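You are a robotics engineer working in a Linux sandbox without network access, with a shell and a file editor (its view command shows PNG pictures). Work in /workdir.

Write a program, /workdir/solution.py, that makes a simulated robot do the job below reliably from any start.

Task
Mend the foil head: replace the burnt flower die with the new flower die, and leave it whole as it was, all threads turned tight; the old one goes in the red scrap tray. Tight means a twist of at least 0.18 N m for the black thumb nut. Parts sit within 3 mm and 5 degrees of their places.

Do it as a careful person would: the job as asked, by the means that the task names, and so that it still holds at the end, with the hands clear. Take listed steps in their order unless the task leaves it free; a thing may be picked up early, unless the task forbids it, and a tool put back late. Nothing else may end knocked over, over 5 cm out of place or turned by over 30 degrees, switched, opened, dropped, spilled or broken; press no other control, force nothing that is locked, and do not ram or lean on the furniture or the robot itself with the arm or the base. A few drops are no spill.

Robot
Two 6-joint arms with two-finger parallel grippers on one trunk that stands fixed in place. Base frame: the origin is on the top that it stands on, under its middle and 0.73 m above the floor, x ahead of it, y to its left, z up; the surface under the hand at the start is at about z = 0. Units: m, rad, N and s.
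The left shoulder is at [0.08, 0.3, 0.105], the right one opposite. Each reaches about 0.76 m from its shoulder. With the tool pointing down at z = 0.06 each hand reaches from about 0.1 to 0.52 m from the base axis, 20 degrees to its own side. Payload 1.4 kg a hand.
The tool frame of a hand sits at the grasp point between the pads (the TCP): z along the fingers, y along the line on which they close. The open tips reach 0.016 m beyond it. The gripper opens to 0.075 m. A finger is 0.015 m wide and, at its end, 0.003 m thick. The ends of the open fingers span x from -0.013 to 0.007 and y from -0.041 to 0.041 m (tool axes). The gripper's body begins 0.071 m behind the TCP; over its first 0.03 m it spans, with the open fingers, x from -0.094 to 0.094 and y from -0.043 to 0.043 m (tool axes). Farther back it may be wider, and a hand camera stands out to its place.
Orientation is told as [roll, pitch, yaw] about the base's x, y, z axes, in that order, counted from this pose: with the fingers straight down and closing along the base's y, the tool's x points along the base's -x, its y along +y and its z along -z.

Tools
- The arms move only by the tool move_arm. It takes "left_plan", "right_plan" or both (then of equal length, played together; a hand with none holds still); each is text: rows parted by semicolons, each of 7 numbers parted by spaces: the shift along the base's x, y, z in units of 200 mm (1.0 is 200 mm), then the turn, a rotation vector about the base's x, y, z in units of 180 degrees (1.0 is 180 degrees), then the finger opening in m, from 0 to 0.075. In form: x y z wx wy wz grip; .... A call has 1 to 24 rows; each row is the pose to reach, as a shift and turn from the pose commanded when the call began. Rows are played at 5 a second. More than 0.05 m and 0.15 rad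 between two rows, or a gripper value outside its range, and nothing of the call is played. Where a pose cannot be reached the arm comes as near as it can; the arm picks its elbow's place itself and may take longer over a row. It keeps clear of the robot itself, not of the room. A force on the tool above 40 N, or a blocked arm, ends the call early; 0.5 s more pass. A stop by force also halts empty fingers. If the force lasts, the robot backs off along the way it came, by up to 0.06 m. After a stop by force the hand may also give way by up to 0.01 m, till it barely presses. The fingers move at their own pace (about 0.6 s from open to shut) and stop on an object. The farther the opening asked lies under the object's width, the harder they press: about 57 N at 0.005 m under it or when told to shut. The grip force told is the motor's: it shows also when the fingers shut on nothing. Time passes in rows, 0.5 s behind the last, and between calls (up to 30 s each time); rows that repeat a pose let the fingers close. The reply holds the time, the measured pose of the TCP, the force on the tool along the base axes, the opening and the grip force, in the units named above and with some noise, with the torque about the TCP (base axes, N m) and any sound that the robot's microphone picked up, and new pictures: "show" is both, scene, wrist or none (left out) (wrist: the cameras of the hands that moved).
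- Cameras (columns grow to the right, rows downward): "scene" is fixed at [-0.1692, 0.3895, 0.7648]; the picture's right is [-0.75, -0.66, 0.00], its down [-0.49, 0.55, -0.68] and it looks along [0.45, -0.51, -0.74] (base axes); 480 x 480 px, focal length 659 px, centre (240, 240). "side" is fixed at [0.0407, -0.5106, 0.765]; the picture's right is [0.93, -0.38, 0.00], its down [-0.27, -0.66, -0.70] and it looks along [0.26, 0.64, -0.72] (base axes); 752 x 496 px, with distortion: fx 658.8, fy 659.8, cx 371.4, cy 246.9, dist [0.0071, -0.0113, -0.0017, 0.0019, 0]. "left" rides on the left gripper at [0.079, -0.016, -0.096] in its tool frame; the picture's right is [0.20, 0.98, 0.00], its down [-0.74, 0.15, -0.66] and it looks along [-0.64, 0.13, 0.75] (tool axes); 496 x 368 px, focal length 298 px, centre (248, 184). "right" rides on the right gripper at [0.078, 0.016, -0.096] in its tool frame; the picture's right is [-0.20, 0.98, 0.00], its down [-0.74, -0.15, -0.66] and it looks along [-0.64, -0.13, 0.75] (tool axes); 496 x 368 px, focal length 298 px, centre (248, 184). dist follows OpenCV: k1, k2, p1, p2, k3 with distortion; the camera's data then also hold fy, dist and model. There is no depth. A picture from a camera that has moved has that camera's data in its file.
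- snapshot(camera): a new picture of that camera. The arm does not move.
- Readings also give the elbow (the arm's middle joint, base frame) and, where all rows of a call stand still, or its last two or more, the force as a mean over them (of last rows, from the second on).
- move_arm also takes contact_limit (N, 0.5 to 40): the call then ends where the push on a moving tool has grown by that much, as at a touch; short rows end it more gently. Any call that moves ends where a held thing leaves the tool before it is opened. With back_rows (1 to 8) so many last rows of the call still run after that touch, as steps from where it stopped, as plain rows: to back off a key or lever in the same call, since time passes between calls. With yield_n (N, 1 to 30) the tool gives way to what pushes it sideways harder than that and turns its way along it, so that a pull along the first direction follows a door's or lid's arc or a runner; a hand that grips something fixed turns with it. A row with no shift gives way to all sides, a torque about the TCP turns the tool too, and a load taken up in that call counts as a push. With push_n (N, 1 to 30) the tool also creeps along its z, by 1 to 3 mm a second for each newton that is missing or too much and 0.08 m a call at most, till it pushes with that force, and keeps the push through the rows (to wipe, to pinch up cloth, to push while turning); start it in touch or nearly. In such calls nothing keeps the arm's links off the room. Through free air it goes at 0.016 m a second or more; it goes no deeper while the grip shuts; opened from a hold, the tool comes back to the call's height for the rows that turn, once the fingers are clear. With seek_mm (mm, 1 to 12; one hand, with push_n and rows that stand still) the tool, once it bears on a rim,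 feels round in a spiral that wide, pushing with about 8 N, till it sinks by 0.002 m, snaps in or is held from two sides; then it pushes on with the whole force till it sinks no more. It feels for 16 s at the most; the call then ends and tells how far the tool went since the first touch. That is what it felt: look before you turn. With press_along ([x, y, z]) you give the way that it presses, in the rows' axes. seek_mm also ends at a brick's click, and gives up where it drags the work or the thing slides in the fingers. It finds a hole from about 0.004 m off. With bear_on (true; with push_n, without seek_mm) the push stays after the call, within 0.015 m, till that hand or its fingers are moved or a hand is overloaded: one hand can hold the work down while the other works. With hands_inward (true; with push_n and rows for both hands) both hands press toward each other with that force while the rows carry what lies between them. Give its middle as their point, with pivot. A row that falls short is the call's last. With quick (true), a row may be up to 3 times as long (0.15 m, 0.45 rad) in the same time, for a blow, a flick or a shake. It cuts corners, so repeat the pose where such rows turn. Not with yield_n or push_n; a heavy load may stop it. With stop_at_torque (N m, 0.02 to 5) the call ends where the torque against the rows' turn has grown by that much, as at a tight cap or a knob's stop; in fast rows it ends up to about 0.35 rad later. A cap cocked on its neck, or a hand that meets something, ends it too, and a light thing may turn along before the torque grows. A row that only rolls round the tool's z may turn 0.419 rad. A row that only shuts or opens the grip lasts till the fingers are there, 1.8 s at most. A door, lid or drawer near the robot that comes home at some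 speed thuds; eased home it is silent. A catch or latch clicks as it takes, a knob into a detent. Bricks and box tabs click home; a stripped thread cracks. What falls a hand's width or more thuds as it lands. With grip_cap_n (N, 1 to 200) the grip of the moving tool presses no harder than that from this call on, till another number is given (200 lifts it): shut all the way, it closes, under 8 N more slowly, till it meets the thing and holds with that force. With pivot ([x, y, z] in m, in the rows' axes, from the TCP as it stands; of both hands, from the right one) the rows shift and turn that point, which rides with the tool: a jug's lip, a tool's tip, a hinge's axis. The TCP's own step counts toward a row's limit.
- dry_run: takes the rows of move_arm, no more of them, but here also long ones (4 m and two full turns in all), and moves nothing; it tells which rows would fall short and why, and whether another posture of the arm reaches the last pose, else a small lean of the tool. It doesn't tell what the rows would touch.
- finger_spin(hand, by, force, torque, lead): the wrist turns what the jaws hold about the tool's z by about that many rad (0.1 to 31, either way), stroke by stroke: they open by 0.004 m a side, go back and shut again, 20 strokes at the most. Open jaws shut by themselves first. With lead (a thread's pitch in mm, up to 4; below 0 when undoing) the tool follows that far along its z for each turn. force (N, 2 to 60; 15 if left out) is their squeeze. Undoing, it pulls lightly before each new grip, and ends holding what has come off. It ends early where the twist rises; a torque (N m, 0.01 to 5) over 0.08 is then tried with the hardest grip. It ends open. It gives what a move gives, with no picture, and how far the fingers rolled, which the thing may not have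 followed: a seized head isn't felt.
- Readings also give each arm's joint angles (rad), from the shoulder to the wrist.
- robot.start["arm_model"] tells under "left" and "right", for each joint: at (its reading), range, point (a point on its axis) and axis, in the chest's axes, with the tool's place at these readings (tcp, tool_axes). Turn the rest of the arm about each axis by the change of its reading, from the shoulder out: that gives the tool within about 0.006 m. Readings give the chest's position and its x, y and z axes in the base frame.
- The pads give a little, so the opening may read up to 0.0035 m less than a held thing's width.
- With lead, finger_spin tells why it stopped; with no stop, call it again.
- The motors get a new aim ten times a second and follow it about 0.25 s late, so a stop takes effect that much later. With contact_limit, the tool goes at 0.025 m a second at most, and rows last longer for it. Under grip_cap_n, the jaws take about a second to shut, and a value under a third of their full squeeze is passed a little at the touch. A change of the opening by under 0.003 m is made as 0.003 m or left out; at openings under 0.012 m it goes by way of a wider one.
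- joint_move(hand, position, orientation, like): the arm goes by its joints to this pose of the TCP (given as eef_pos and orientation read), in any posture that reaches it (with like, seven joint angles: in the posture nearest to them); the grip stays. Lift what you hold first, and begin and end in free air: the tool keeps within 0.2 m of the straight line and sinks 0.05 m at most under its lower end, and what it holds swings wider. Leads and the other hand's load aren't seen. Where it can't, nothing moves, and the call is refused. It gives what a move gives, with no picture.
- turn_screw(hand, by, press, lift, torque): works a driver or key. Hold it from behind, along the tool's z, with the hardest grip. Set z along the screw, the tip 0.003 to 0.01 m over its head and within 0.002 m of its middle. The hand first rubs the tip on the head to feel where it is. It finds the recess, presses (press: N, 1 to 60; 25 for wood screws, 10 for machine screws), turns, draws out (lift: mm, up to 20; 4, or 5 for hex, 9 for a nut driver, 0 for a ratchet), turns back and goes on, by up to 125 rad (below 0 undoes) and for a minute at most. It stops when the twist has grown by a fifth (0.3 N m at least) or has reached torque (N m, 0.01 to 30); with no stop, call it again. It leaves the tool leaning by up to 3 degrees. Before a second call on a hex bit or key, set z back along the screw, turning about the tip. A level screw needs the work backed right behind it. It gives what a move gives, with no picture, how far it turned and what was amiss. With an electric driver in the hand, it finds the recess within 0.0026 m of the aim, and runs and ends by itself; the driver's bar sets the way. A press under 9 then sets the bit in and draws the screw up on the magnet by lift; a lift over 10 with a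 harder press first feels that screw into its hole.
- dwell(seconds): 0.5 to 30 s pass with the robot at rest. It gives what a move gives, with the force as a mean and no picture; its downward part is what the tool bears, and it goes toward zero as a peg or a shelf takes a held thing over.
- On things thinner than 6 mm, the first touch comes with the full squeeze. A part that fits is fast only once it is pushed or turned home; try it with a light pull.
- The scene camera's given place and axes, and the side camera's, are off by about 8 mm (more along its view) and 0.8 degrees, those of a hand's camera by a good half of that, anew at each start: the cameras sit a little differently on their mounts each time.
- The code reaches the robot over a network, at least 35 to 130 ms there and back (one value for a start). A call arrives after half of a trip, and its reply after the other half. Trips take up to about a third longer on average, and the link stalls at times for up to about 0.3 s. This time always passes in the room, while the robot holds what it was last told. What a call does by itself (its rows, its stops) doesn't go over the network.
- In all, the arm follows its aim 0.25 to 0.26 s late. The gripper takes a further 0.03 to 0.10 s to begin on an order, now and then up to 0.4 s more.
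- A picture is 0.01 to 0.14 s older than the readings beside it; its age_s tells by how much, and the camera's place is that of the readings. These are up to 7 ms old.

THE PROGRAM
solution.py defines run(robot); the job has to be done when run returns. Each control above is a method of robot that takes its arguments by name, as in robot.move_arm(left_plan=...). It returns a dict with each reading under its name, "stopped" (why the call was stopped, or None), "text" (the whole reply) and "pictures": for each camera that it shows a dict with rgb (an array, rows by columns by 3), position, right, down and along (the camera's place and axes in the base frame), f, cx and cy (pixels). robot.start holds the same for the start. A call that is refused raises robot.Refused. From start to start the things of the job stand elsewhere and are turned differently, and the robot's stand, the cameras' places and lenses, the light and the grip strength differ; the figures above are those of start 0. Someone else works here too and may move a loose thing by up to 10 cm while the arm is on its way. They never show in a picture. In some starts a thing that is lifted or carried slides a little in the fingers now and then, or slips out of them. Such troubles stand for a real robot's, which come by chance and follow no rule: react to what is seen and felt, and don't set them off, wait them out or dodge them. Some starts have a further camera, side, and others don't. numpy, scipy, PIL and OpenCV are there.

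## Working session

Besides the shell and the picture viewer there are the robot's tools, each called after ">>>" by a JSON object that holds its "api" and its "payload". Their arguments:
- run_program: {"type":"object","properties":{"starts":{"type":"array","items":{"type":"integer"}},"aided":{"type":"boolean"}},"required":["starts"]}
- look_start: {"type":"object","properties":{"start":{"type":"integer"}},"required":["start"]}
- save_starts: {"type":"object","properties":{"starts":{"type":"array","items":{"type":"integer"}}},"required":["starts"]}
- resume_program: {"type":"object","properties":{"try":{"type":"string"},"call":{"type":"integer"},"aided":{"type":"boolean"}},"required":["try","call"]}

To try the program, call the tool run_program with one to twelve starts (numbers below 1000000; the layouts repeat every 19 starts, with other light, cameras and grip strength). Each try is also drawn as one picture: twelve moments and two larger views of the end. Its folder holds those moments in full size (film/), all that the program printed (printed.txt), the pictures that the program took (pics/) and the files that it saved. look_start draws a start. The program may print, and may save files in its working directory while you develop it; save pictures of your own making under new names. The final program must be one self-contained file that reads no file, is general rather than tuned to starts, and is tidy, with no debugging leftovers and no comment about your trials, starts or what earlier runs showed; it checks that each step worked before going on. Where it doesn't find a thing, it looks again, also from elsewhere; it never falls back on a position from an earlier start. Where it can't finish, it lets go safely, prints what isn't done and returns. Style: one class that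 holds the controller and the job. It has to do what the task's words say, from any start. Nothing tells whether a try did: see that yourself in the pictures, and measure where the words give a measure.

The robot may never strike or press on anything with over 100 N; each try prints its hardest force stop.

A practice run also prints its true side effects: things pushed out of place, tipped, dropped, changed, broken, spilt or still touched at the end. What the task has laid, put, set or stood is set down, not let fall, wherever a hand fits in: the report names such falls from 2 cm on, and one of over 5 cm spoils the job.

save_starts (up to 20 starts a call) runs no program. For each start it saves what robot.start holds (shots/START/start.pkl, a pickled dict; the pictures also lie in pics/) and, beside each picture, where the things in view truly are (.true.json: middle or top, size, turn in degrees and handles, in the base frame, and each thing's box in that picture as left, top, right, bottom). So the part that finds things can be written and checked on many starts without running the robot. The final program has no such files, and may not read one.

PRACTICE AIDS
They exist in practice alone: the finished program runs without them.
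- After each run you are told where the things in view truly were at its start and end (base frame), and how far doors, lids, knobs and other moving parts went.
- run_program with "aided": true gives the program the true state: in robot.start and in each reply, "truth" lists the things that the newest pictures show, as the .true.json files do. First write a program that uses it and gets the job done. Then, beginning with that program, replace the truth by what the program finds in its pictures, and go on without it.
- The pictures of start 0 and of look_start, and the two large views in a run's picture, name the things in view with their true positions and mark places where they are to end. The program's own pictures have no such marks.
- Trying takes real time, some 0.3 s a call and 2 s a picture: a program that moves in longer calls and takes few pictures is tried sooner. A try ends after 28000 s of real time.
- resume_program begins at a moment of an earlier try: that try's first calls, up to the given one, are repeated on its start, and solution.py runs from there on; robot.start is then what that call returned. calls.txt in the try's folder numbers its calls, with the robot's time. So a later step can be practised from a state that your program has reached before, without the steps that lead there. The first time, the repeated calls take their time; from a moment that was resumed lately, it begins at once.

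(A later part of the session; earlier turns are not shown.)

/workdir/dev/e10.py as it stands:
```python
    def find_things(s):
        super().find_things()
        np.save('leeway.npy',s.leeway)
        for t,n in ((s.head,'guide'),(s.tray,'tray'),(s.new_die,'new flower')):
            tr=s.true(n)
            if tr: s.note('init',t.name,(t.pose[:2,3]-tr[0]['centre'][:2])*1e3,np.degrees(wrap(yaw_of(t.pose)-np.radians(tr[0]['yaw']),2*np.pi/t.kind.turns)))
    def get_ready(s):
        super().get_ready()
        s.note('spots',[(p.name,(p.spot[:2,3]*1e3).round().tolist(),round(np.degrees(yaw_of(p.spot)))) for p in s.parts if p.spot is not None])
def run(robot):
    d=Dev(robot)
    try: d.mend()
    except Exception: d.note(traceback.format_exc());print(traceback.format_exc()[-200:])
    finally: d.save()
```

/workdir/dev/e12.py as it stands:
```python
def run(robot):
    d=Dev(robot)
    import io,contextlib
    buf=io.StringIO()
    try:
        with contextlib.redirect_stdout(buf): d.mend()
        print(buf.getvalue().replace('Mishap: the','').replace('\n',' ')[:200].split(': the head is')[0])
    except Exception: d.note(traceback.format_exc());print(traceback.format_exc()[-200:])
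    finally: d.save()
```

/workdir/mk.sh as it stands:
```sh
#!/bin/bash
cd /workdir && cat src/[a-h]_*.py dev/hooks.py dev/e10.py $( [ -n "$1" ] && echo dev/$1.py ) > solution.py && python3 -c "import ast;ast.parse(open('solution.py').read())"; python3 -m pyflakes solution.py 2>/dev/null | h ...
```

```bash
cd /workdir && sed -i 's/    finally: d.save()/    finally:\n        import resource;d.note("peak MB",resource.getrusage(resource.RUSAGE_SELF).ru_maxrss\/\/1024);d.save()/' dev/e12.py && sed -i "s/        np.save('leeway.npy',s.leeway)/        np.save('leeway.npy',s.leeway);import resource;s.note('peak MB',resource.getrusage(resource.RUSAGE_SELF).ru_maxrss\/\/1024)/" dev/e10.py && ./mk.sh e12 && tail -5 solution.py
```

```text
        with contextlib.redirect_stdout(buf): d.mend()
        print(buf.getvalue().replace('Mishap: the','').replace('\n',' ')[:200].split(': the head is')[0])
    except Exception: d.note(traceback.format_exc());print(traceback.format_exc()[-200:])
    finally:
        import resource;d.note("peak MB",resource.getrusage(resource.RUSAGE_SELF).ru_maxrss//1024);d.save()
```

>>> {"api": "run_program", "payload": {"starts": [132,135]}}

```text
start 132: the program ran to its end; ended at 931 s after 372 calls; force stops 0; side effects: none; picture: runs/042_start132/film.png
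truly, at the start (base frame, m): new flower die middle [0.33, -0.122, 0.016], turned 37.0 degrees; black die frame middle [0.26, 0.02, 0.029], turned -90.0 degrees; silver foil guide middle [0.26, 0.02, 0.04], turned -90.0 degrees; black thumb nut middle [0.26, 0.084, 0.055], turned -90.0 degrees; black thumb nut middle [0.26, -0.044, 0.055], turned -90.0 degrees; burnt flower die middle [0.26, 0.02, 0.032], turned -90.0 degrees; scrap top [0.133, 0.163, 0.004], turned -122.0 degrees; white mouth seal middle [0.3, -0.545, 0.006], turned 90.0 degrees; foil head leaflet middle [0.504, -0.093, 0.133], turned -98.0 degrees; orange shoulder ring middle [0.205, -0.565, 0.007], turned 90.0 degrees; red scrap tray middle [0.133, 0.163, 0.015], turned -122.0 degrees; silvered glass liner middle [0.315, -0.64, 0.078], turned 90.0 degrees; black liner cushion middle [0.205, -0.655, 0.01], turned 90.0 degrees
truly, at the end (base frame, m): new flower die middle [0.26, 0.02, 0.032], turned 90.0 degrees; black die frame middle [0.156, -0.072, 0.005], turned -90.0 degrees; silver foil guide middle [0.335, 0.184, 0.006], turned -60.0 degrees; black thumb nut middle [0.394, 0.261, 0.011], turned -36.0 degrees; black thumb nut middle [0.256, -0.135, 0.011], turned -88.0 degrees; burnt flower die middle [0.133, 0.163, 0.02], turned -33.0 degrees; scrap top [0.132, 0.163, 0.004], turned -122.0 degrees; red scrap tray middle [0.132, 0.163, 0.015], turned -122.0 degrees; white mouth seal middle [0.3, -0.545, 0.006], turned 90.0 degrees; orange shoulder ring middle [0.205, -0.565, 0.007], turned 90.0 degrees; silvered glass liner middle [0.315, -0.64, 0.078], turned 90.0 degrees; foil head leaflet middle [0.504, -0.093, 0.133], turned -98.0 degrees; black liner cushion middle [0.205, -0.655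, 0.01], turned 90.0 degrees
 left hand did not get to where it was sent.  left hand did not get to where it was sent.  left hand did not get to where it was sent.  left hand did not get to where it was sent.  left hand did not g

start 135: the program ran to its end; ended at 969 s after 605 calls; force stops 0; side effects: none; picture: runs/042_start135/film.png
truly, at the start (base frame, m): new flower die middle [0.174, -0.173, 0.016], turned -73.0 degrees; black die frame middle [0.31, -0.08, 0.029], turned -90.0 degrees; silver foil guide middle [0.31, -0.08, 0.04], turned -90.0 degrees; black thumb nut middle [0.31, -0.016, 0.055], turned -90.0 degrees; black thumb nut middle [0.31, -0.144, 0.055], turned -90.0 degrees; burnt flower die middle [0.31, -0.08, 0.032], turned -90.0 degrees; scrap top [0.167, 0.102, 0.004], turned -86.0 degrees; foil head leaflet middle [0.545, -0.065, 0.133], turned -91.0 degrees; red scrap tray middle [0.167, 0.102, 0.015], turned -86.0 degrees; white mouth seal middle [0.35, -0.645, 0.006], turned 90.0 degrees; orange shoulder ring middle [0.255, -0.665, 0.007], turned 90.0 degrees
truly, at the end (base frame, m): new flower die middle [0.31, -0.08, 0.032], turned -90.0 degrees; black die frame middle [0.067, -0.065, 0.005], turned -157.0 degrees; silver foil guide middle [0.274, -0.257, 0.006], turned 150.0 degrees; black thumb nut middle [0.257, -0.355, 0.011], turned -121.0 degrees; black thumb nut middle [0.216, -0.413, 0.011], turned -133.0 degrees; burnt flower die middle [0.166, 0.1, 0.02], turned 5.0 degrees; scrap top [0.167, 0.102, 0.004], turned -86.0 degrees; red scrap tray middle [0.167, 0.102, 0.015], turned -86.0 degrees; white mouth seal middle [0.35, -0.645, 0.006], turned 90.0 degrees; orange shoulder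 ring middle [0.255, -0.665, 0.007], turned 90.0 degrees; foil head leaflet middle [0.545, -0.065, 0.133], turned -91.0 degrees; silvered glass liner middle [0.365, -0.74, 0.078], turned 90.0 degrees
 die frame is not where it was.  die frame lay where the right hand could not grip it.  die frame lay where the right hand could not grip it.  die frame lay where the right hand could not grip it.  di
```

```bash
cd /workdir/runs && grep -n "peak\|spots" 042_start13*/notes.txt; cut -c1-420 042_start132/notes.txt | sed -n '/^32[0-9] /,$p' | head -24; echo ======; cut -c1-330 042_start135/notes.txt | sed -n '/^3[0-9][0-9] /,$p' | head -70
```

```text
042_start132/notes.txt:25:31 peak MB 359
042_start132/notes.txt:26:31 spots [('die frame', [150.0, -80.0], 90), ('foil guide', [330.0, 180.0], 120), ('first thumb nut', [250.0, -140.0], 90), ('second thumb nut', [390.0, 260.0], 90)]
042_start132/notes.txt:204:372 peak MB 359
042_start135/notes.txt:25:31 peak MB 360
042_start135/notes.txt:26:31 spots [('die frame', [160.0, -60.0], 28), ('foil guide', [270.0, -260.0], 148), ('first thumb nut', [210.0, -420.0], 88), ('second thumb nut', [260.0, -360.0], 88)]
042_start135/notes.txt:460:605 peak MB 360
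320 head right 0.75 258 [-0.2 -0.7 0.5 -0.8 -1.0 0.1]
320    truth []
321 pressed 0 16.4 [-1.2 -2.2 -4.9]
326 head right 0.718 577 [1.9 0.4 -0.0 0.0 0.6 -0.0]
326 seated new die 0.708 [-0.3 0.4 -1.2 -0.4 0.5 0.2]
326    truth []
328 travel right [250.0 -330.0 150.0] top 150 miss [-1.2 0.2 -0.9 -0.1 0.2 -0.6]
329 dry left 5 every row is in reach
332   ! move_arm left None ["left hand out of reach, approached as far as the arm can: row 10 (row 10: the arm would meet the robot's body; short by 0.011 m and 0.052 rad)"]
332 travel left [149.1 -80.4 73.0] top 152 miss [105.3 -167.4 -13.9 0.0 -0.2 -36.7]
332 TROUBLE the left hand did not get to where it was sent
335 travel left [250.0 330.0 150.0] top 150 miss [-2.8 7.1 2.4 0.2 0.3 1.7]
337 dry left 5 every row is in reach
339   ! move_arm left None ["left hand out of reach, approached as far as the arm can: row 6 (row 6: the arm would meet the robot's body; short by 0.008 m and 0.035 rad)"]
339 travel left [149.1 -80.4 73.0] top 148 miss [100.7 -168.8 -11.3 0.9 0.5 -37.1]
339 TROUBLE the left hand did not get to where it was sent
342 travel left [250.0 330.0 150.0] top 150 miss [-1.2 7.3 2.5 0.2 0.5 1.8]
343 dry left 5 every row is in reach
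345   ! move_arm left None ["left hand out of reach, approached as far as the arm can: row 6 (row 6: the arm would meet the robot's body; short by 0.01 m and 0.035 rad)"]
345 travel left [149.1 -80.4 73.0] top 147 miss [100.3 -169.2 -10.2 1.0 0.2 -37.3]
345 TROUBLE the left hand did not get to where it was sent
348 travel left [250.0 330.0 150.0] top 150 miss [-0.5 7.4 -0.5 0.2 0.8 1.9]
349 dry left 5 every row is in reach
351   ! move_arm left None ["left hand out of reach, approached as far as the arm can: row 6 (row 6: the arm would meet the robot's body; short by 0.006 m and 0.035 rad)"]
======
304 part burnt die 0.707 0.707 326 [-0.5 -0.9 -0.1 0.5 0.0 0.2]
305 dry right 4 every row is in reach
307 travel right [170.5 -171.5 85.0] top 86.6 miss [-0.8 -0.7 -1.1 -0.1 0.4 0.0]
308 part new die 0.782 0.782 318 [1.9 0.3 -0.6 0.0 1.0 -3.8]
309 dry right 2 every row is in reach
310 travel right [172.5 -171.2 55.0] top 86.2 miss [1.6 2.6 -1.4 0.8 -0.5 -0.2]
311 part new die 0.789 0.789 307 [0.6 0.4 -0.5 -0.4 1.3 -0.5]
312 dry right 2 every row is in reach
313 travel right [173.1 -170.8 52.0] top 56.5 miss [1.1 1.9 0.2 0.5 -0.3 -0.0]
315 settle right [0.1 -0.7 0.6 -0.0 -0.2 -0.2]
316 part new die 0.79 0.79 326 [-0.9 0.0 0.4 -0.8 1.3 0.3]
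317 grasp [0.1 -1.2 0.4 -0.3 0.0 0.1]
318 closed new die 31.8
320 hold new die 0.721 216 [-0.3 -0.4 0.0 -0.1 1.5 -0.2] [-0.6 -0.4 30.4]
321 travel right [310.4 -83.0 66.4] top 69.5 miss [0.5 0.0 0.0 0.4 -0.1 0.1]
322 hold new die 0.693 216 [0.1 0.2 0.1 -0.2 0.3 -0.1] [-0.5 -0.2 30.5]
323 head right 0.792 572 [0.6 0.2 -0.3 0.3 0.4 0.1]
324 settle right [-0.8 -1.5 -1.9 -1.0 0.5 0.1]
325 settle right [0.8 0.2 1.3 0.1 -0.2 0.1]
326 settle right [-0.0 -0.2 -0.0 -0.0 -0.1 -0.0]
327 hold new die 0.707 216 [0.2 0.2 -0.3 -0.2 -0.1 -0.1] [-0.4 -0.0 30.3]
328 head right 0.775 569 [0.5 -0.7 -0.5 0.1 0.5 0.0]
328    truth []
329 pressed 0 19.7 [-0.8 -1.2 -2.4]
330 pressed 0 15.4 [0.0 -1.3 -2.1]
335 head right 0.769 879 [0.5 -0.1 -0.2 -0.0 0.4 -0.1]
335 seated new die 0.77 [-0.2 -0.3 -1.2 -0.2 1.5 -0.3]
335    truth []
336 dry right 3 every row is in reach
338 travel right [160.2 -62.0 73.0] top 86.3 miss [-0.2 2.8 -1.1 0.5 -0.1 -0.4]
339 part die frame 0.146 0.0199 279 [20.9 -9.8 12.3 0.6 -2.1 -0.3]
339 TROUBLE the die frame is not where it was
341 travel right [250.0 -330.0 150.0] top 150 miss [-2.5 -1.1 0.2 0.2 0.1 -0.2]
342 travel right [148.6 -89.7 120.0] top 150 miss [-0.1 0.6 -0.1 0.1 -0.4 0.2]
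344 travel right [181.8 -82.9 120.0] top 120 miss [-0.6 0.4 -0.4 0.2 -0.1 0.5]
346 travel right [131.7 -61.2 120.0] top 120 miss [-0.3 -1.1 0.2 0.1 0.0 -0.8]
347 head right 0.756 587 [-0.0 0.9 1.9 -0.3 0.5 -0.6]
347 head right 0.854 230 [1.0 0.1 1.7 -0.7 0.6 -0.3]
347 head right 0.743 729 [-1.4 -2.4 2.9 0.4 0.4 0.6]
347 examined die frame 263 4 1.02 3 [66.3 -59.6 5.7] 1.43
347    truth []
348 dry right 2 right hand would fall short: row 2 (row 2: the arm would meet the robot's body; short by 0.049 m and 0.0 rad; no clear posture reaches the last pose from here)
349 dry right 2 right hand would fall short: row 2 (row 2: the arm would meet the robot's body; short by 0.049 m and 0.0 rad; no clear posture reaches the last pose from here)
350 dry right 3 right hand would fall short: row 3 (row 3: the arm would meet the robot's body; short by 0.05 m and 0.0 rad; no clear posture reaches the last pose from here; i
351 dry right 3 right hand would fall short: row 3 (row 3: the arm would meet the robot's body; short by 0.05 m and 0.0 rad; no clear posture reaches the last pose from here; i
352 dry right 3 right hand would fall short: row 3 (row 3: the arm would meet the robot's body; short by 0.047 m and 0.0 rad; no clear posture reaches the last pose from here)
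353 dry right 3 right hand would fall short: row 3 (row 3: the arm would meet the robot's body; short by 0.047 m and 0.0 rad; no clear posture reaches the last pose from here)
354 dry right 2 right hand would fall short: row 2 (row 2: the arm would meet the robot's body; short by 0.049 m and 0.0 rad; no clear posture reaches the last pose from here)
355 dry right 2 right hand would fall short: row 2 (row 2: the arm would meet the robot's body; short by 0.049 m and 0.0 rad; no clear posture reaches the last pose from here)
356 dry right 2 right hand would fall short: row 2 (row 2: the arm would meet the robot's body; short by 0.049 m and 0.0 rad; no clear posture reaches the last pose from here)
357 dry right 2 right hand would fall short: row 2 (row 2: the arm would meet the robot's body; short by 0.049 m and 0.0 rad; no clear posture reaches the last pose from here)
358 dry right 2 right hand would fall short: row 2 (row 2: the arm would meet the robot's body; short by 0.049 m and 0.0 rad; no clear posture reaches the last pose from here)
359 dry right 2 right hand would fall short: row 2 (row 2: the arm would meet the robot's body; short by 0.049 m and 0.0 rad; no clear posture reaches the last pose from here)
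360 dry right 2 right hand would fall short: row 2 (row 2: the arm would meet the robot's body; short by 0.049 m and 0.0 rad; no clear posture reaches the last pose from here)
361 dry right 2 right hand would fall short: row 2 (row 2: the arm would meet the robot's body; short by 0.049 m and 0.0 rad; no clear posture reaches the last pose from here)
362 dry right 2 right hand would fall short: row 2 (row 2: the arm would meet the robot's body; short by 0.049 m and 0.0 rad; no clear posture reaches the last pose from here)
363 dry right 2 right hand would fall short: row 2 (row 2: the arm would meet the robot's body; short by 0.049 m and 0.0 rad; no clear posture reaches the last pose from here)
364 dry right 2 right hand would fall short: row 2 (row 2: the arm would meet the robot's body; short by 0.049 m and 0.0 rad; no clear posture reaches the last pose from here)
365 dry right 2 right hand would fall short: row 2 (row 2: the arm would meet the robot's body; short by 0.049 m and 0.0 rad; no clear posture reaches the last pose from here)
366 dry right 2 right hand would fall short: row 2 (row 2: the arm would meet the robot's body; short by 0.049 m and 0.0 rad; no clear posture reaches the last pose from here)
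367 dry right 2 right hand would fall short: row 2 (row 2: the arm would meet the robot's body; short by 0.049 m and 0.0 rad; no clear posture reaches the last pose from here)
368 dry right 2 right hand would fall short: row 2 (row 2: the arm would meet the robot's body; short by 0.049 m and 0.0 rad; no clear posture reaches the last pose from here)
369 dry right 2 right hand would fall short: row 2 (row 2: the arm would meet the robot's body; short by 0.049 m and 0.0 rad; no clear posture reaches the last pose from here)
370 dry right 2 right hand would fall short: row 2 (row 2: the arm would meet the robot's body; short by 0.049 m and 0.0 rad; no clear posture reaches the last pose from here)
371 dry right 2 right hand would fall short: row 2 (row 2: the arm would meet the robot's body; short by 0.049 m and 0.0 rad; no clear posture reaches the last pose from here)
372 dry right 2 right hand would fall short: row 2 (row 2: the arm would meet the robot's body; short by 0.049 m and 0.0 rad; no clear posture reaches the last pose from here)
373 dry right 2 right hand would fall short: row 2 (row 2: the arm would meet the robot's body; short by 0.049 m and 0.0 rad; no clear posture reaches the last pose from here)
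374 dry right 2 right hand would fall short: row 2 (row 2: the arm would meet the robot's body; short by 0.049 m and 0.0 rad; no clear posture reaches the last pose from here)
375 dry right 2 right hand would fall short: row 2 (row 2: the arm would meet the robot's body; short by 0.049 m and 0.0 rad; no clear posture reaches the last pose from here)
376 dry right 2 right hand would fall short: row 2 (row 2: the arm would meet the robot's body; short by 0.049 m and 0.0 rad; no clear posture reaches the last pose from here)
```

View /workdir/runs/042_start135/film.png

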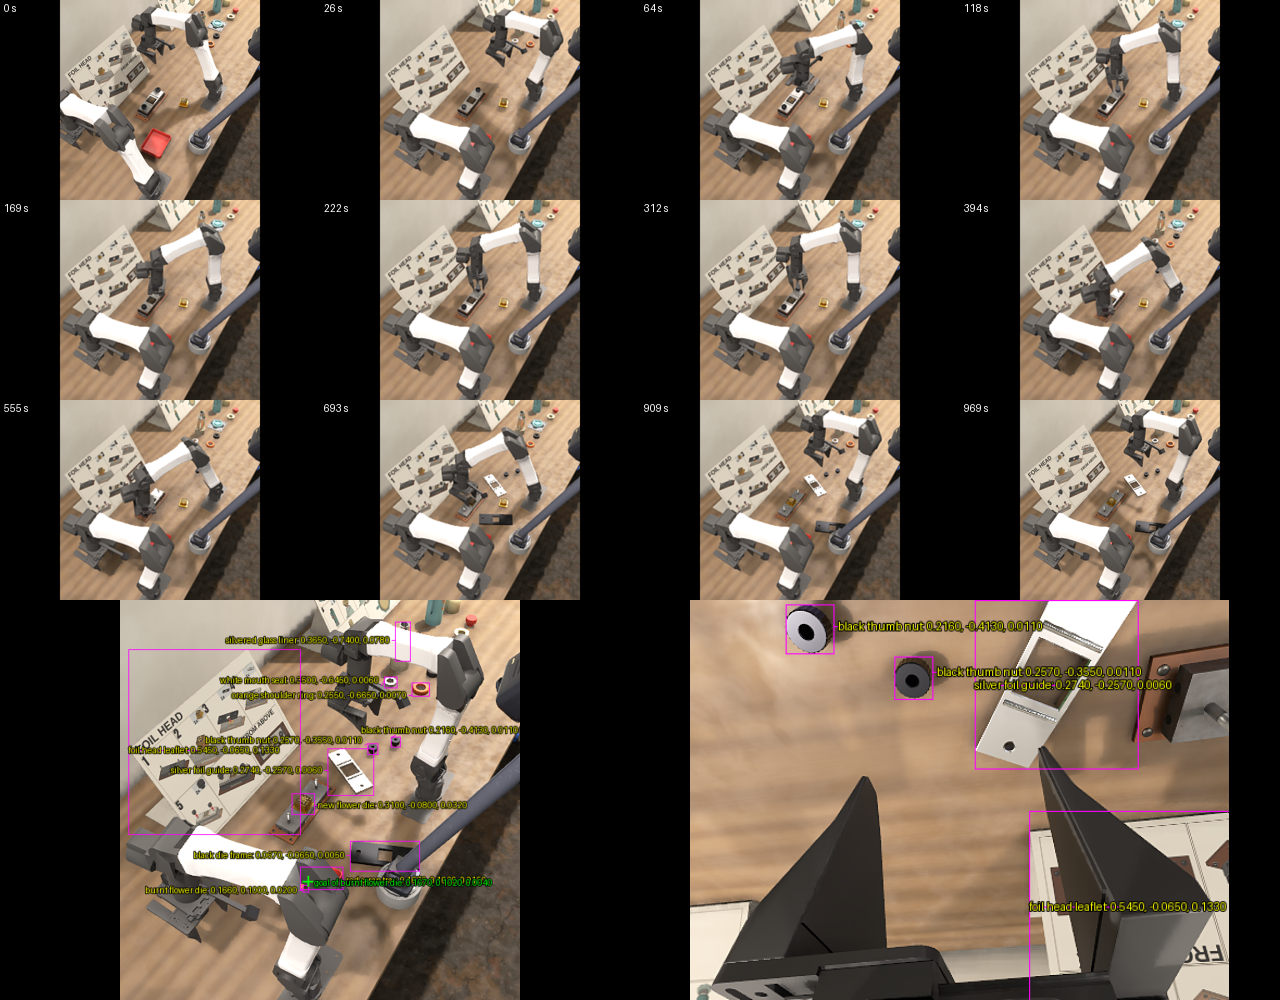

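```bash
cd /workdir/runs && sed -n '/^348 /,$p' 042_start135/notes.txt | sed 's/^[0-9]* //; s/right hand would fall short//; s/no clear posture reaches the last pose from here/NCP/' | cut -c1-200 | uniq -c | head -60; cd ../src; grep -n "def track" -A 16 e_job.py; grep -n "def travel" -A 32 e_job.py; grep -n "def drag_starts" -B1 -A 42 g_hand.py; grep -n "def grasp_for" -A 44 g_hand.py
```

```text
      2 dry right 2 : row 2 (row 2: the arm would meet the robot's body; short by 0.049 m and 0.0 rad; NCP)
      2 dry right 3 : row 3 (row 3: the arm would meet the robot's body; short by 0.05 m and 0.0 rad; NCP; i
      2 dry right 3 : row 3 (row 3: the arm would meet the robot's body; short by 0.047 m and 0.0 rad; NCP)
     29 dry right 2 : row 2 (row 2: the arm would meet the robot's body; short by 0.049 m and 0.0 rad; NCP)
      1 dry right 2 : row 2 (row 2: the arm would meet the robot's body; short by 0.048 m and 0.0 rad; NCP)
      1 dry right 2 : row 2 (row 2: the arm would meet the robot's body; short by 0.049 m and 0.0 rad; NCP)
      1 TROUBLE the die frame lay where the right hand could not grip it
      1 travel right [250.0 -330.0 150.0] top 150 miss [-1.4 -1.0 -0.9 0.1 0.0 0.0]
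      1 travel right [123.1 -89.6 120.0] top 151 miss [1.1 0.6 -0.8 -0.0 -0.4 0.1]
      1 travel right [128.7 -71.2 120.0] top 121 miss [-1.1 -0.7 -1.2 -0.2 -0.1 0.5]
      1 travel right [129.1 -69.7 120.0] top 121 miss [-0.4 -0.2 -0.2 0.1 0.0 -0.7]
      1 head right 0.818 478 [-1.9 1.8 4.8 -0.7 0.8 -0.6]
      1 head right 0 0 [-0.0 0.0 0.0 0.0 0.0 0.0]
      1 head right 0.77 634 [-0.8 0.5 1.3 -0.3 0.2 -0.1]
      1 examined die frame 47 4 1.13 3 [65.9 -59.1 5.8] 1.22
      1    truth []
      2 dry right 2 : row 2 (row 2: the arm would meet the robot's body; short by 0.049 m and 0.0 rad; NCP)
      2 dry right 2 : row 2 (row 2: the arm would meet the robot's body; short by 0.05 m and 0.0 rad; NCP; i
      2 dry right 2 : row 2 (row 2: the arm would meet the robot's body; short by 0.047 m and 0.0 rad; NCP)
     28 dry right 2 : row 2 (row 2: the arm would meet the robot's body; short by 0.049 m and 0.0 rad; NCP)
      1 dry right 2 : row 2 (row 2: the arm would meet the robot's body; short by 0.047 m and 0.0 rad; NCP)
      2 dry right 2 : row 2 (row 2: the arm would meet the robot's body; short by 0.049 m and 0.0 rad; NCP)
      1 TROUBLE the die frame lay where the right hand could not grip it
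      1 travel right [250.0 -330.0 150.0] top 150 miss [-0.9 0.8 0.6 0.2 -0.1 -0.2]
      1 travel right [123.3 -89.1 120.0] top 149 miss [0.4 1.0 0.2 0.0 -0.4 0.1]
      1 travel right [128.8 -70.6 120.0] top 120 miss [-1.7 -0.3 -0.7 0.2 -0.0 0.7]
      1 travel right [129.3 -69.3 120.0] top 121 miss [0.5 -0.5 0.3 0.0 -0.0 -0.8]
      1 head right 0.809 479 [-1.0 1.5 4.6 -0.6 0.7 -0.6]
      1 head right 0 0 [-0.0 0.0 0.0 0.0 0.0 0.0]
      1 head right 0.763 616 [0.1 0.4 0.9 -0.1 0.2 -0.4]
      1 examined die frame 55 4 1.13 3 [65.5 -58.9 5.7] 1.17
      1    truth []
      2 dry right 2 : row 2 (row 2: the arm would meet the robot's body; short by 0.049 m and 0.0 rad; NCP)
      2 dry right 2 : row 2 (row 2: the arm would meet the robot's body; short by 0.05 m and 0.0 rad; NCP; i
     30 dry right 2 : row 2 (row 2: the arm would meet the robot's body; short by 0.049 m and 0.0 rad; NCP)
      1 dry right 2 : row 2 (row 2: the arm would meet the robot's body; short by 0.048 m and 0.0 rad; NCP)
      2 dry right 2 : row 2 (row 2: the arm would meet the robot's body; short by 0.049 m and 0.0 rad; NCP)
      1 TROUBLE the die frame lay where the right hand could not grip it
      1 travel right [250.0 -330.0 150.0] top 150 miss [-0.9 0.4 0.8 0.5 -0.3 -0.2]
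      1 travel right [123.3 -88.9 120.0] top 149 miss [0.0 0.5 0.7 0.3 -0.2 0.1]
      1 travel right [128.9 -70.4 120.0] top 120 miss [-1.1 -0.1 -0.3 0.2 -0.0 0.5]
      1 travel right [129.3 -69.2 120.0] top 120 miss [-0.1 -0.6 -0.0 0.1 0.1 -0.6]
      1 head right 0.822 477 [-0.9 1.6 4.1 -0.7 0.6 -0.6]
      1 head right 0 0 [-0.0 0.0 0.0 0.0 0.0 0.0]
      1 head right 0.764 609 [-0.9 0.3 0.7 -0.2 0.1 -0.0]
      1 examined die frame 55 5 1.13 3 [65.5 -58.9 6.0] 1.27
      1    truth []
      2 dry right 2 : row 2 (row 2: the arm would meet the robot's body; short by 0.049 m and 0.0 rad; NCP)
      2 dry right 2 : row 2 (row 2: the arm would meet the robot's body; short by 0.05 m and 0.0 rad; NCP; i
     30 dry right 2 : row 2 (row 2: the arm would meet the robot's body; short by 0.049 m and 0.0 rad; NCP)
      1 dry right 2 : row 2 (row 2: the arm would meet the robot's body; short by 0.048 m and 0.0 rad; NCP)
      2 dry right 2 : row 2 (row 2: the arm would meet the robot's body; short by 0.049 m and 0.0 rad; NCP)
      1 TROUBLE the die frame lay where the right hand could not grip it
      1 travel right [250.0 -330.0 150.0] top 150 miss [-2.2 -0.9 0.7 0.1 0.2 -0.3]
      1 travel right [123.4 -88.9 120.0] top 149 miss [1.0 0.1 0.2 0.1 -0.5 0.1]
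      1 travel right [128.9 -70.4 120.0] top 120 miss [-1.0 0.2 -0.3 0.1 -0.2 0.5]
      1 travel right [129.3 -69.1 120.0] top 120 miss [-0.7 -0.6 -0.3 0.1 -0.0 -0.7]
      1 head right 0.806 469 [-1.1 1.7 4.5 -0.8 0.6 -0.7]
      1 head right 0 0 [-0.0 0.0 0.0 0.0 0.0 0.0]
      1 head right 0.759 614 [0.0 -0.2 0.6 0.0 0.2 0.1]
156:    def track(self, hand, start, end, pace=0.025, bow=0.0):
157-        """Poses from start to end, bowed towards the robot but off its shoulder, turning the way that the wrist can."""
158-        yaw = self.bearing(hand, end) + self.roll_of(hand, end) - self.bearing(hand, start) - self.roll_of(hand, start)
159-        rest = offset(spun(end, -yaw), start)
160-        count = int(max(norm(rest[:3]) / pace, (abs(yaw) + norm(rest[3:])) / 0.135)) + 1
161-        poses = [spun(nudge(start, rest * share), yaw * share) for share in np.arange(1, count + 1) / count]
162-        least = min(self.radius(hand, start), self.radius(hand, end), 0.2)
163-        for i, pose in enumerate(poses):
164-            pose[0, 3] -= bow * apart(start, end) * np.sin(np.pi * (i + 1) / count)
165-            pose[:2, 3] += (pose[:2, 3] - self.shoulder(hand)) * max(0, least / self.radius(hand, pose) - 1)
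166-        return poses
167-
168-    def move(self, hand, pose, pace=0.012):
169-        return self.follow(hand, self.track(hand, self.believed(hand), pose, pace))
170-
171-    def shake(self, hand, poses, first=1.1, last=1.1):
172-        """Go through the poses while all joints swing by about their dead band, which takes the friction out."""
234:    def travel(self, hand, goal):
235-        """Go to a pose over the known things and round the others; a held part stays low, so as not to fall far."""
236-        arm, start = self.arms[hand], self.believed(hand)
237-        body = gripper_points(self.gap(hand))
238-        if arm.held:
239-            body = np.vstack([body, apply(arm.hold, arm.held.kind.hull)])
240-        route = min(([start] + self.track(hand, start, goal, 0.015, bow) for bow in (0, 0.12, 0.24, 0.36)),
241-                    key=lambda way: sum(self.crowding(self.with_wrist(hand, pose, body)) for pose in way))
242-        level = np.array([pose[2, 3] - self.clearance(apply(pose, body), 0.012) + 0.015 for pose in route])
243-        if not arm.held and apart(start, goal) > 0.04:
244-            level = np.maximum(level, TRAVEL_HEIGHT)
245-        level[1:-1] = np.maximum.reduce([level[:-2], level[1:-1], level[2:]])
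246-        level[[0, -1]] = np.maximum(level[[0, -1]], (start[2, 3], goal[2, 3]))
247-        level = np.minimum(np.maximum.accumulate(level), np.maximum.accumulate(level[::-1])[::-1])
248-        if apart(start, goal) < 0.006 and norm(offset(goal, start)[3:]) < 0.12:
249-            level = np.minimum(level, max(start[2, 3], goal[2, 3]))
250-        poses = [start]
251-        for pose, before, z in zip(route + [goal], np.r_[start[2, 3], level], np.r_[level, goal[2, 3]]):
252-            corner = at_height(pose, before) if z < before else at_height(poses[-1], z)
253-            for stop in (corner, at_height(pose, z)):
254-                if abs(stop - poses[-1]).max() > 1e-4:
255-                    poses += self.track(hand, poses[-1], stop, 0.02)
256-        self.follow(hand, poses[1:] or [goal])
257-        self.note("travel", hand, goal[:3, 3] / MM, "top", level.max() / MM, "miss", offset(goal, self.believed(hand)) * MD)
258-        if norm(offset(goal, self.believed(hand))[:3]) > 0.022:
259-            raise RuntimeError(f"the {hand} hand did not get to where it was sent")
260-
261-    def reaches(self, hand, pose):
262-        """Whether the arm can come down to this pose, as its geometry and, near its body, the robot itself tell."""
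263-        command, posture = self.command_for(hand, pose)
264-        if posture.short > MM or posture.lean > 0.06 or abs(self.roll_of(hand, pose)) > MOST_ROLL:
265-            return False
266-        wrist = pose @ frame(place=(0, 0, -0.2))
48-    @staticmethod
49:    def drag_starts(part, way):
50-        """Poses of the shut fingers behind a small part, or in a plate's window at its lower side."""
51-        sort, pose = part.kind, part.pose
52-        if sort.falls:
53-            behind = apply(pose, UP * sort.height / 2) - way * (sort.width / 2 + 0.013)
54-            return [pointing_down((*behind[:2], 0.022), np.arctan2(way[1], way[0]) + i * np.pi / 2) for i in range(4)]
55-        low = -np.clip(5 * pose[2, 1], -1, 1) * (sort.window - 7 * MM)
56-        return [pointing_down((*apply(pose, (side * (0.013 - sort.window), low, 0))[:2], 0.018),
57-                              yaw_of(pose) + (side < 0) * np.pi) for side in (1, -1)]
58-
59-    def drag_out(self, hand, part):
60-        """Push or draw a part that cannot be gripped out into the open."""
61-        hull, options = apply(part.pose, part.kind.hull), []
62-        for angle, far in itertools.product(yaw_of(part.pose) + np.arange(16) * np.pi / 8, (0.05, 0.09, 0.13)):
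63-            way = np.array([np.cos(angle), np.sin(angle), 0])
64-            path = [way * length for length in np.linspace(0, far, 7)]
65-            blocked = [np.mean(self.ground(hull + step, 0, part) > hull[:, 2] + 5 * MM) for step in path]
66-            cost = (10 * (max(blocked) - blocked[0]) + 30 * self.crowding(hull + path[-1]) + 3 * far
67-                    + 3 * np.mean(self.ground(hull + path[-1], 0.022, part) > 0))
68-            for start in self.drag_starts(part, way):
69-                tools = [frame(start[:3, :3], start[:3, 3] + step) for step in path[::2]]
70-                lift, crowding = np.max([self.room_for(hand, tool, 0, part) for tool in tools], axis=0)
71-                if lift < max(8 * MM, hull[:, 2].mean() - 5 * MM) and crowding < 0.035:
72-                    options.append((cost + 30 * (lift + crowding) + 0.1 * abs(self.roll_of(hand, start)), len(options),
73-                                    raised(tools[0], lift), raised(tools[-1], lift)))
74-        for _, _, start, end in sorted(options)[:60]:
75-            if self.reaches(hand, start) and self.reaches(hand, end):
76-                self.note("DRAG", part.name, start[:3, 3] / MM, end[:3, 3] / MM)
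77-                self.set_grip(hand, 0.0)
78-                self.travel(hand, raised(start, 0.06))
79-                self.settle(hand, raised(start, 0.05), 2 * MM)
80-                self.shake(hand, [raised(start, z) for z in np.linspace(0.045, 0, 11)])
81-                self.shake(hand, self.track(hand, start, end, 4 * MM), 0.7, 0.7)
82-                part.pose = nudge(part.pose, 0.8 * offset(end, start))
83-                return
84-
85-    def close_on(self, hand, part):
86-        """Shut the fingers, which turns and shifts the part to lie square between them."""
87-        hold = inv(self.believed(hand)) @ part.pose
88-        self.set_grip(hand, 0.0)
89-        self.note("closed", part.name, self.gap(hand) / MM)
90-        by_flange = part.kind is DIE and tilt_of(part.pose) > 0.3
91-        widths = (part.kind.width, 2 * DIE.half[1]) if by_flange else (part.kind.width,)
12:    def grasp_for(self, hand, part):
13-        """Open the fingers for a part and give the tool pose to grip it from, leaning towards its axis."""
14-        sort, seated, options = part.kind, part.where == "head", []
15-        openings = (self.opening_for(part), 2 * sort.half[1] + 0.01)
16-        shifts = (0, 0.009, -0.009) if sort is DIE and self.lies_flat(part.pose) else (0,)
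17-        failed = [grasp for mishaps, grasp in part.tried.items() if mishaps < self.mishaps]
18-        for i, lean, tight, shift in itertools.product(range(sort.turns), LEANS, (0, 1), shifts):
19-            across, axis = part.pose[:3, :3] @ turn(UP * 2 * np.pi * i / sort.turns)[:, 1], part.pose[:3, 2]
20-            if abs(across[2]) > (0.75 if sort.falls else 0.45):
21-                continue
22-            down = (across * across[2] - UP) / np.sqrt(1 - across[2] ** 2)
23-            pitch = np.arctan2(np.cross(axis, down) @ across, -axis @ down)
24-            along = turn(across * lean) @ down
25-            place = apply(part.pose, UP * sort.waist) - along * (sort.grip - sort.waist)
26-            grasp = frame(np.c_[np.cross(across, along), across, along], place) @ frame(place=(shift, 0, 0))
27-            lift, crowding = self.room_for(hand, grasp, np.linspace(openings[tight], sort.width, 1 if seated else 3), part)
28-            cost = (abs(self.roll_of(hand, grasp)) + 4 * abs(across[2]) + 300 * lift + 30 * crowding + 0.8 * tight
29-                    + 4 * (abs(lean) if abs(pitch) < 0.5 else abs(wrap(pitch - lean)))
30-                    + (sort.turns == 2 and part.gripped not in (None, i))
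31-                    + 20 * abs(shift) + 40 * max(0, 0.17 - self.radius(hand, grasp), 0.13 - norm(grasp[:2, 3]))
32-                    + 3 * sum(norm(offset(grasp, other)[3:]) < 0.25 for other in failed))
33-            if crowding < 0.04 and lift < (9 if sort.falls else 6) * MM:
34-                options.append((cost, len(options), i, openings[tight], raised(grasp, lift)))
35-        for _, _, i, opening, grasp in sorted(options):
36-            if self.reaches(hand, grasp):
37-                if seated:
38-                    part.gripped = i
39-                elif not self.lies_flat(part.pose):
40-                    part.tried[self.mishaps] = grasp
41-                self.set_grip(hand, opening)
42-                return grasp
43-        if not seated:
44-            part.where = "lost"
45-            self.drag_out(hand, part)
46-        raise RuntimeError(f"the {part.name} lay where the {hand} hand could not grip it")
47-
48-    @staticmethod
49-    def drag_starts(part, way):
50-        """Poses of the shut fingers behind a small part, or in a plate's window at its lower side."""
51-        sort, pose = part.kind, part.pose
52-        if sort.falls:
53-            behind = apply(pose, UP * sort.height / 2) - way * (sort.width / 2 + 0.013)
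54-            return [pointing_down((*behind[:2], 0.022), np.arctan2(way[1], way[0]) + i * np.pi / 2) for i in range(4)]
55-        low = -np.clip(5 * pose[2, 1], -1, 1) * (sort.window - 7 * MM)
56-        return [pointing_down((*apply(pose, (side * (0.013 - sort.window), low, 0))[:2], 0.018),
```

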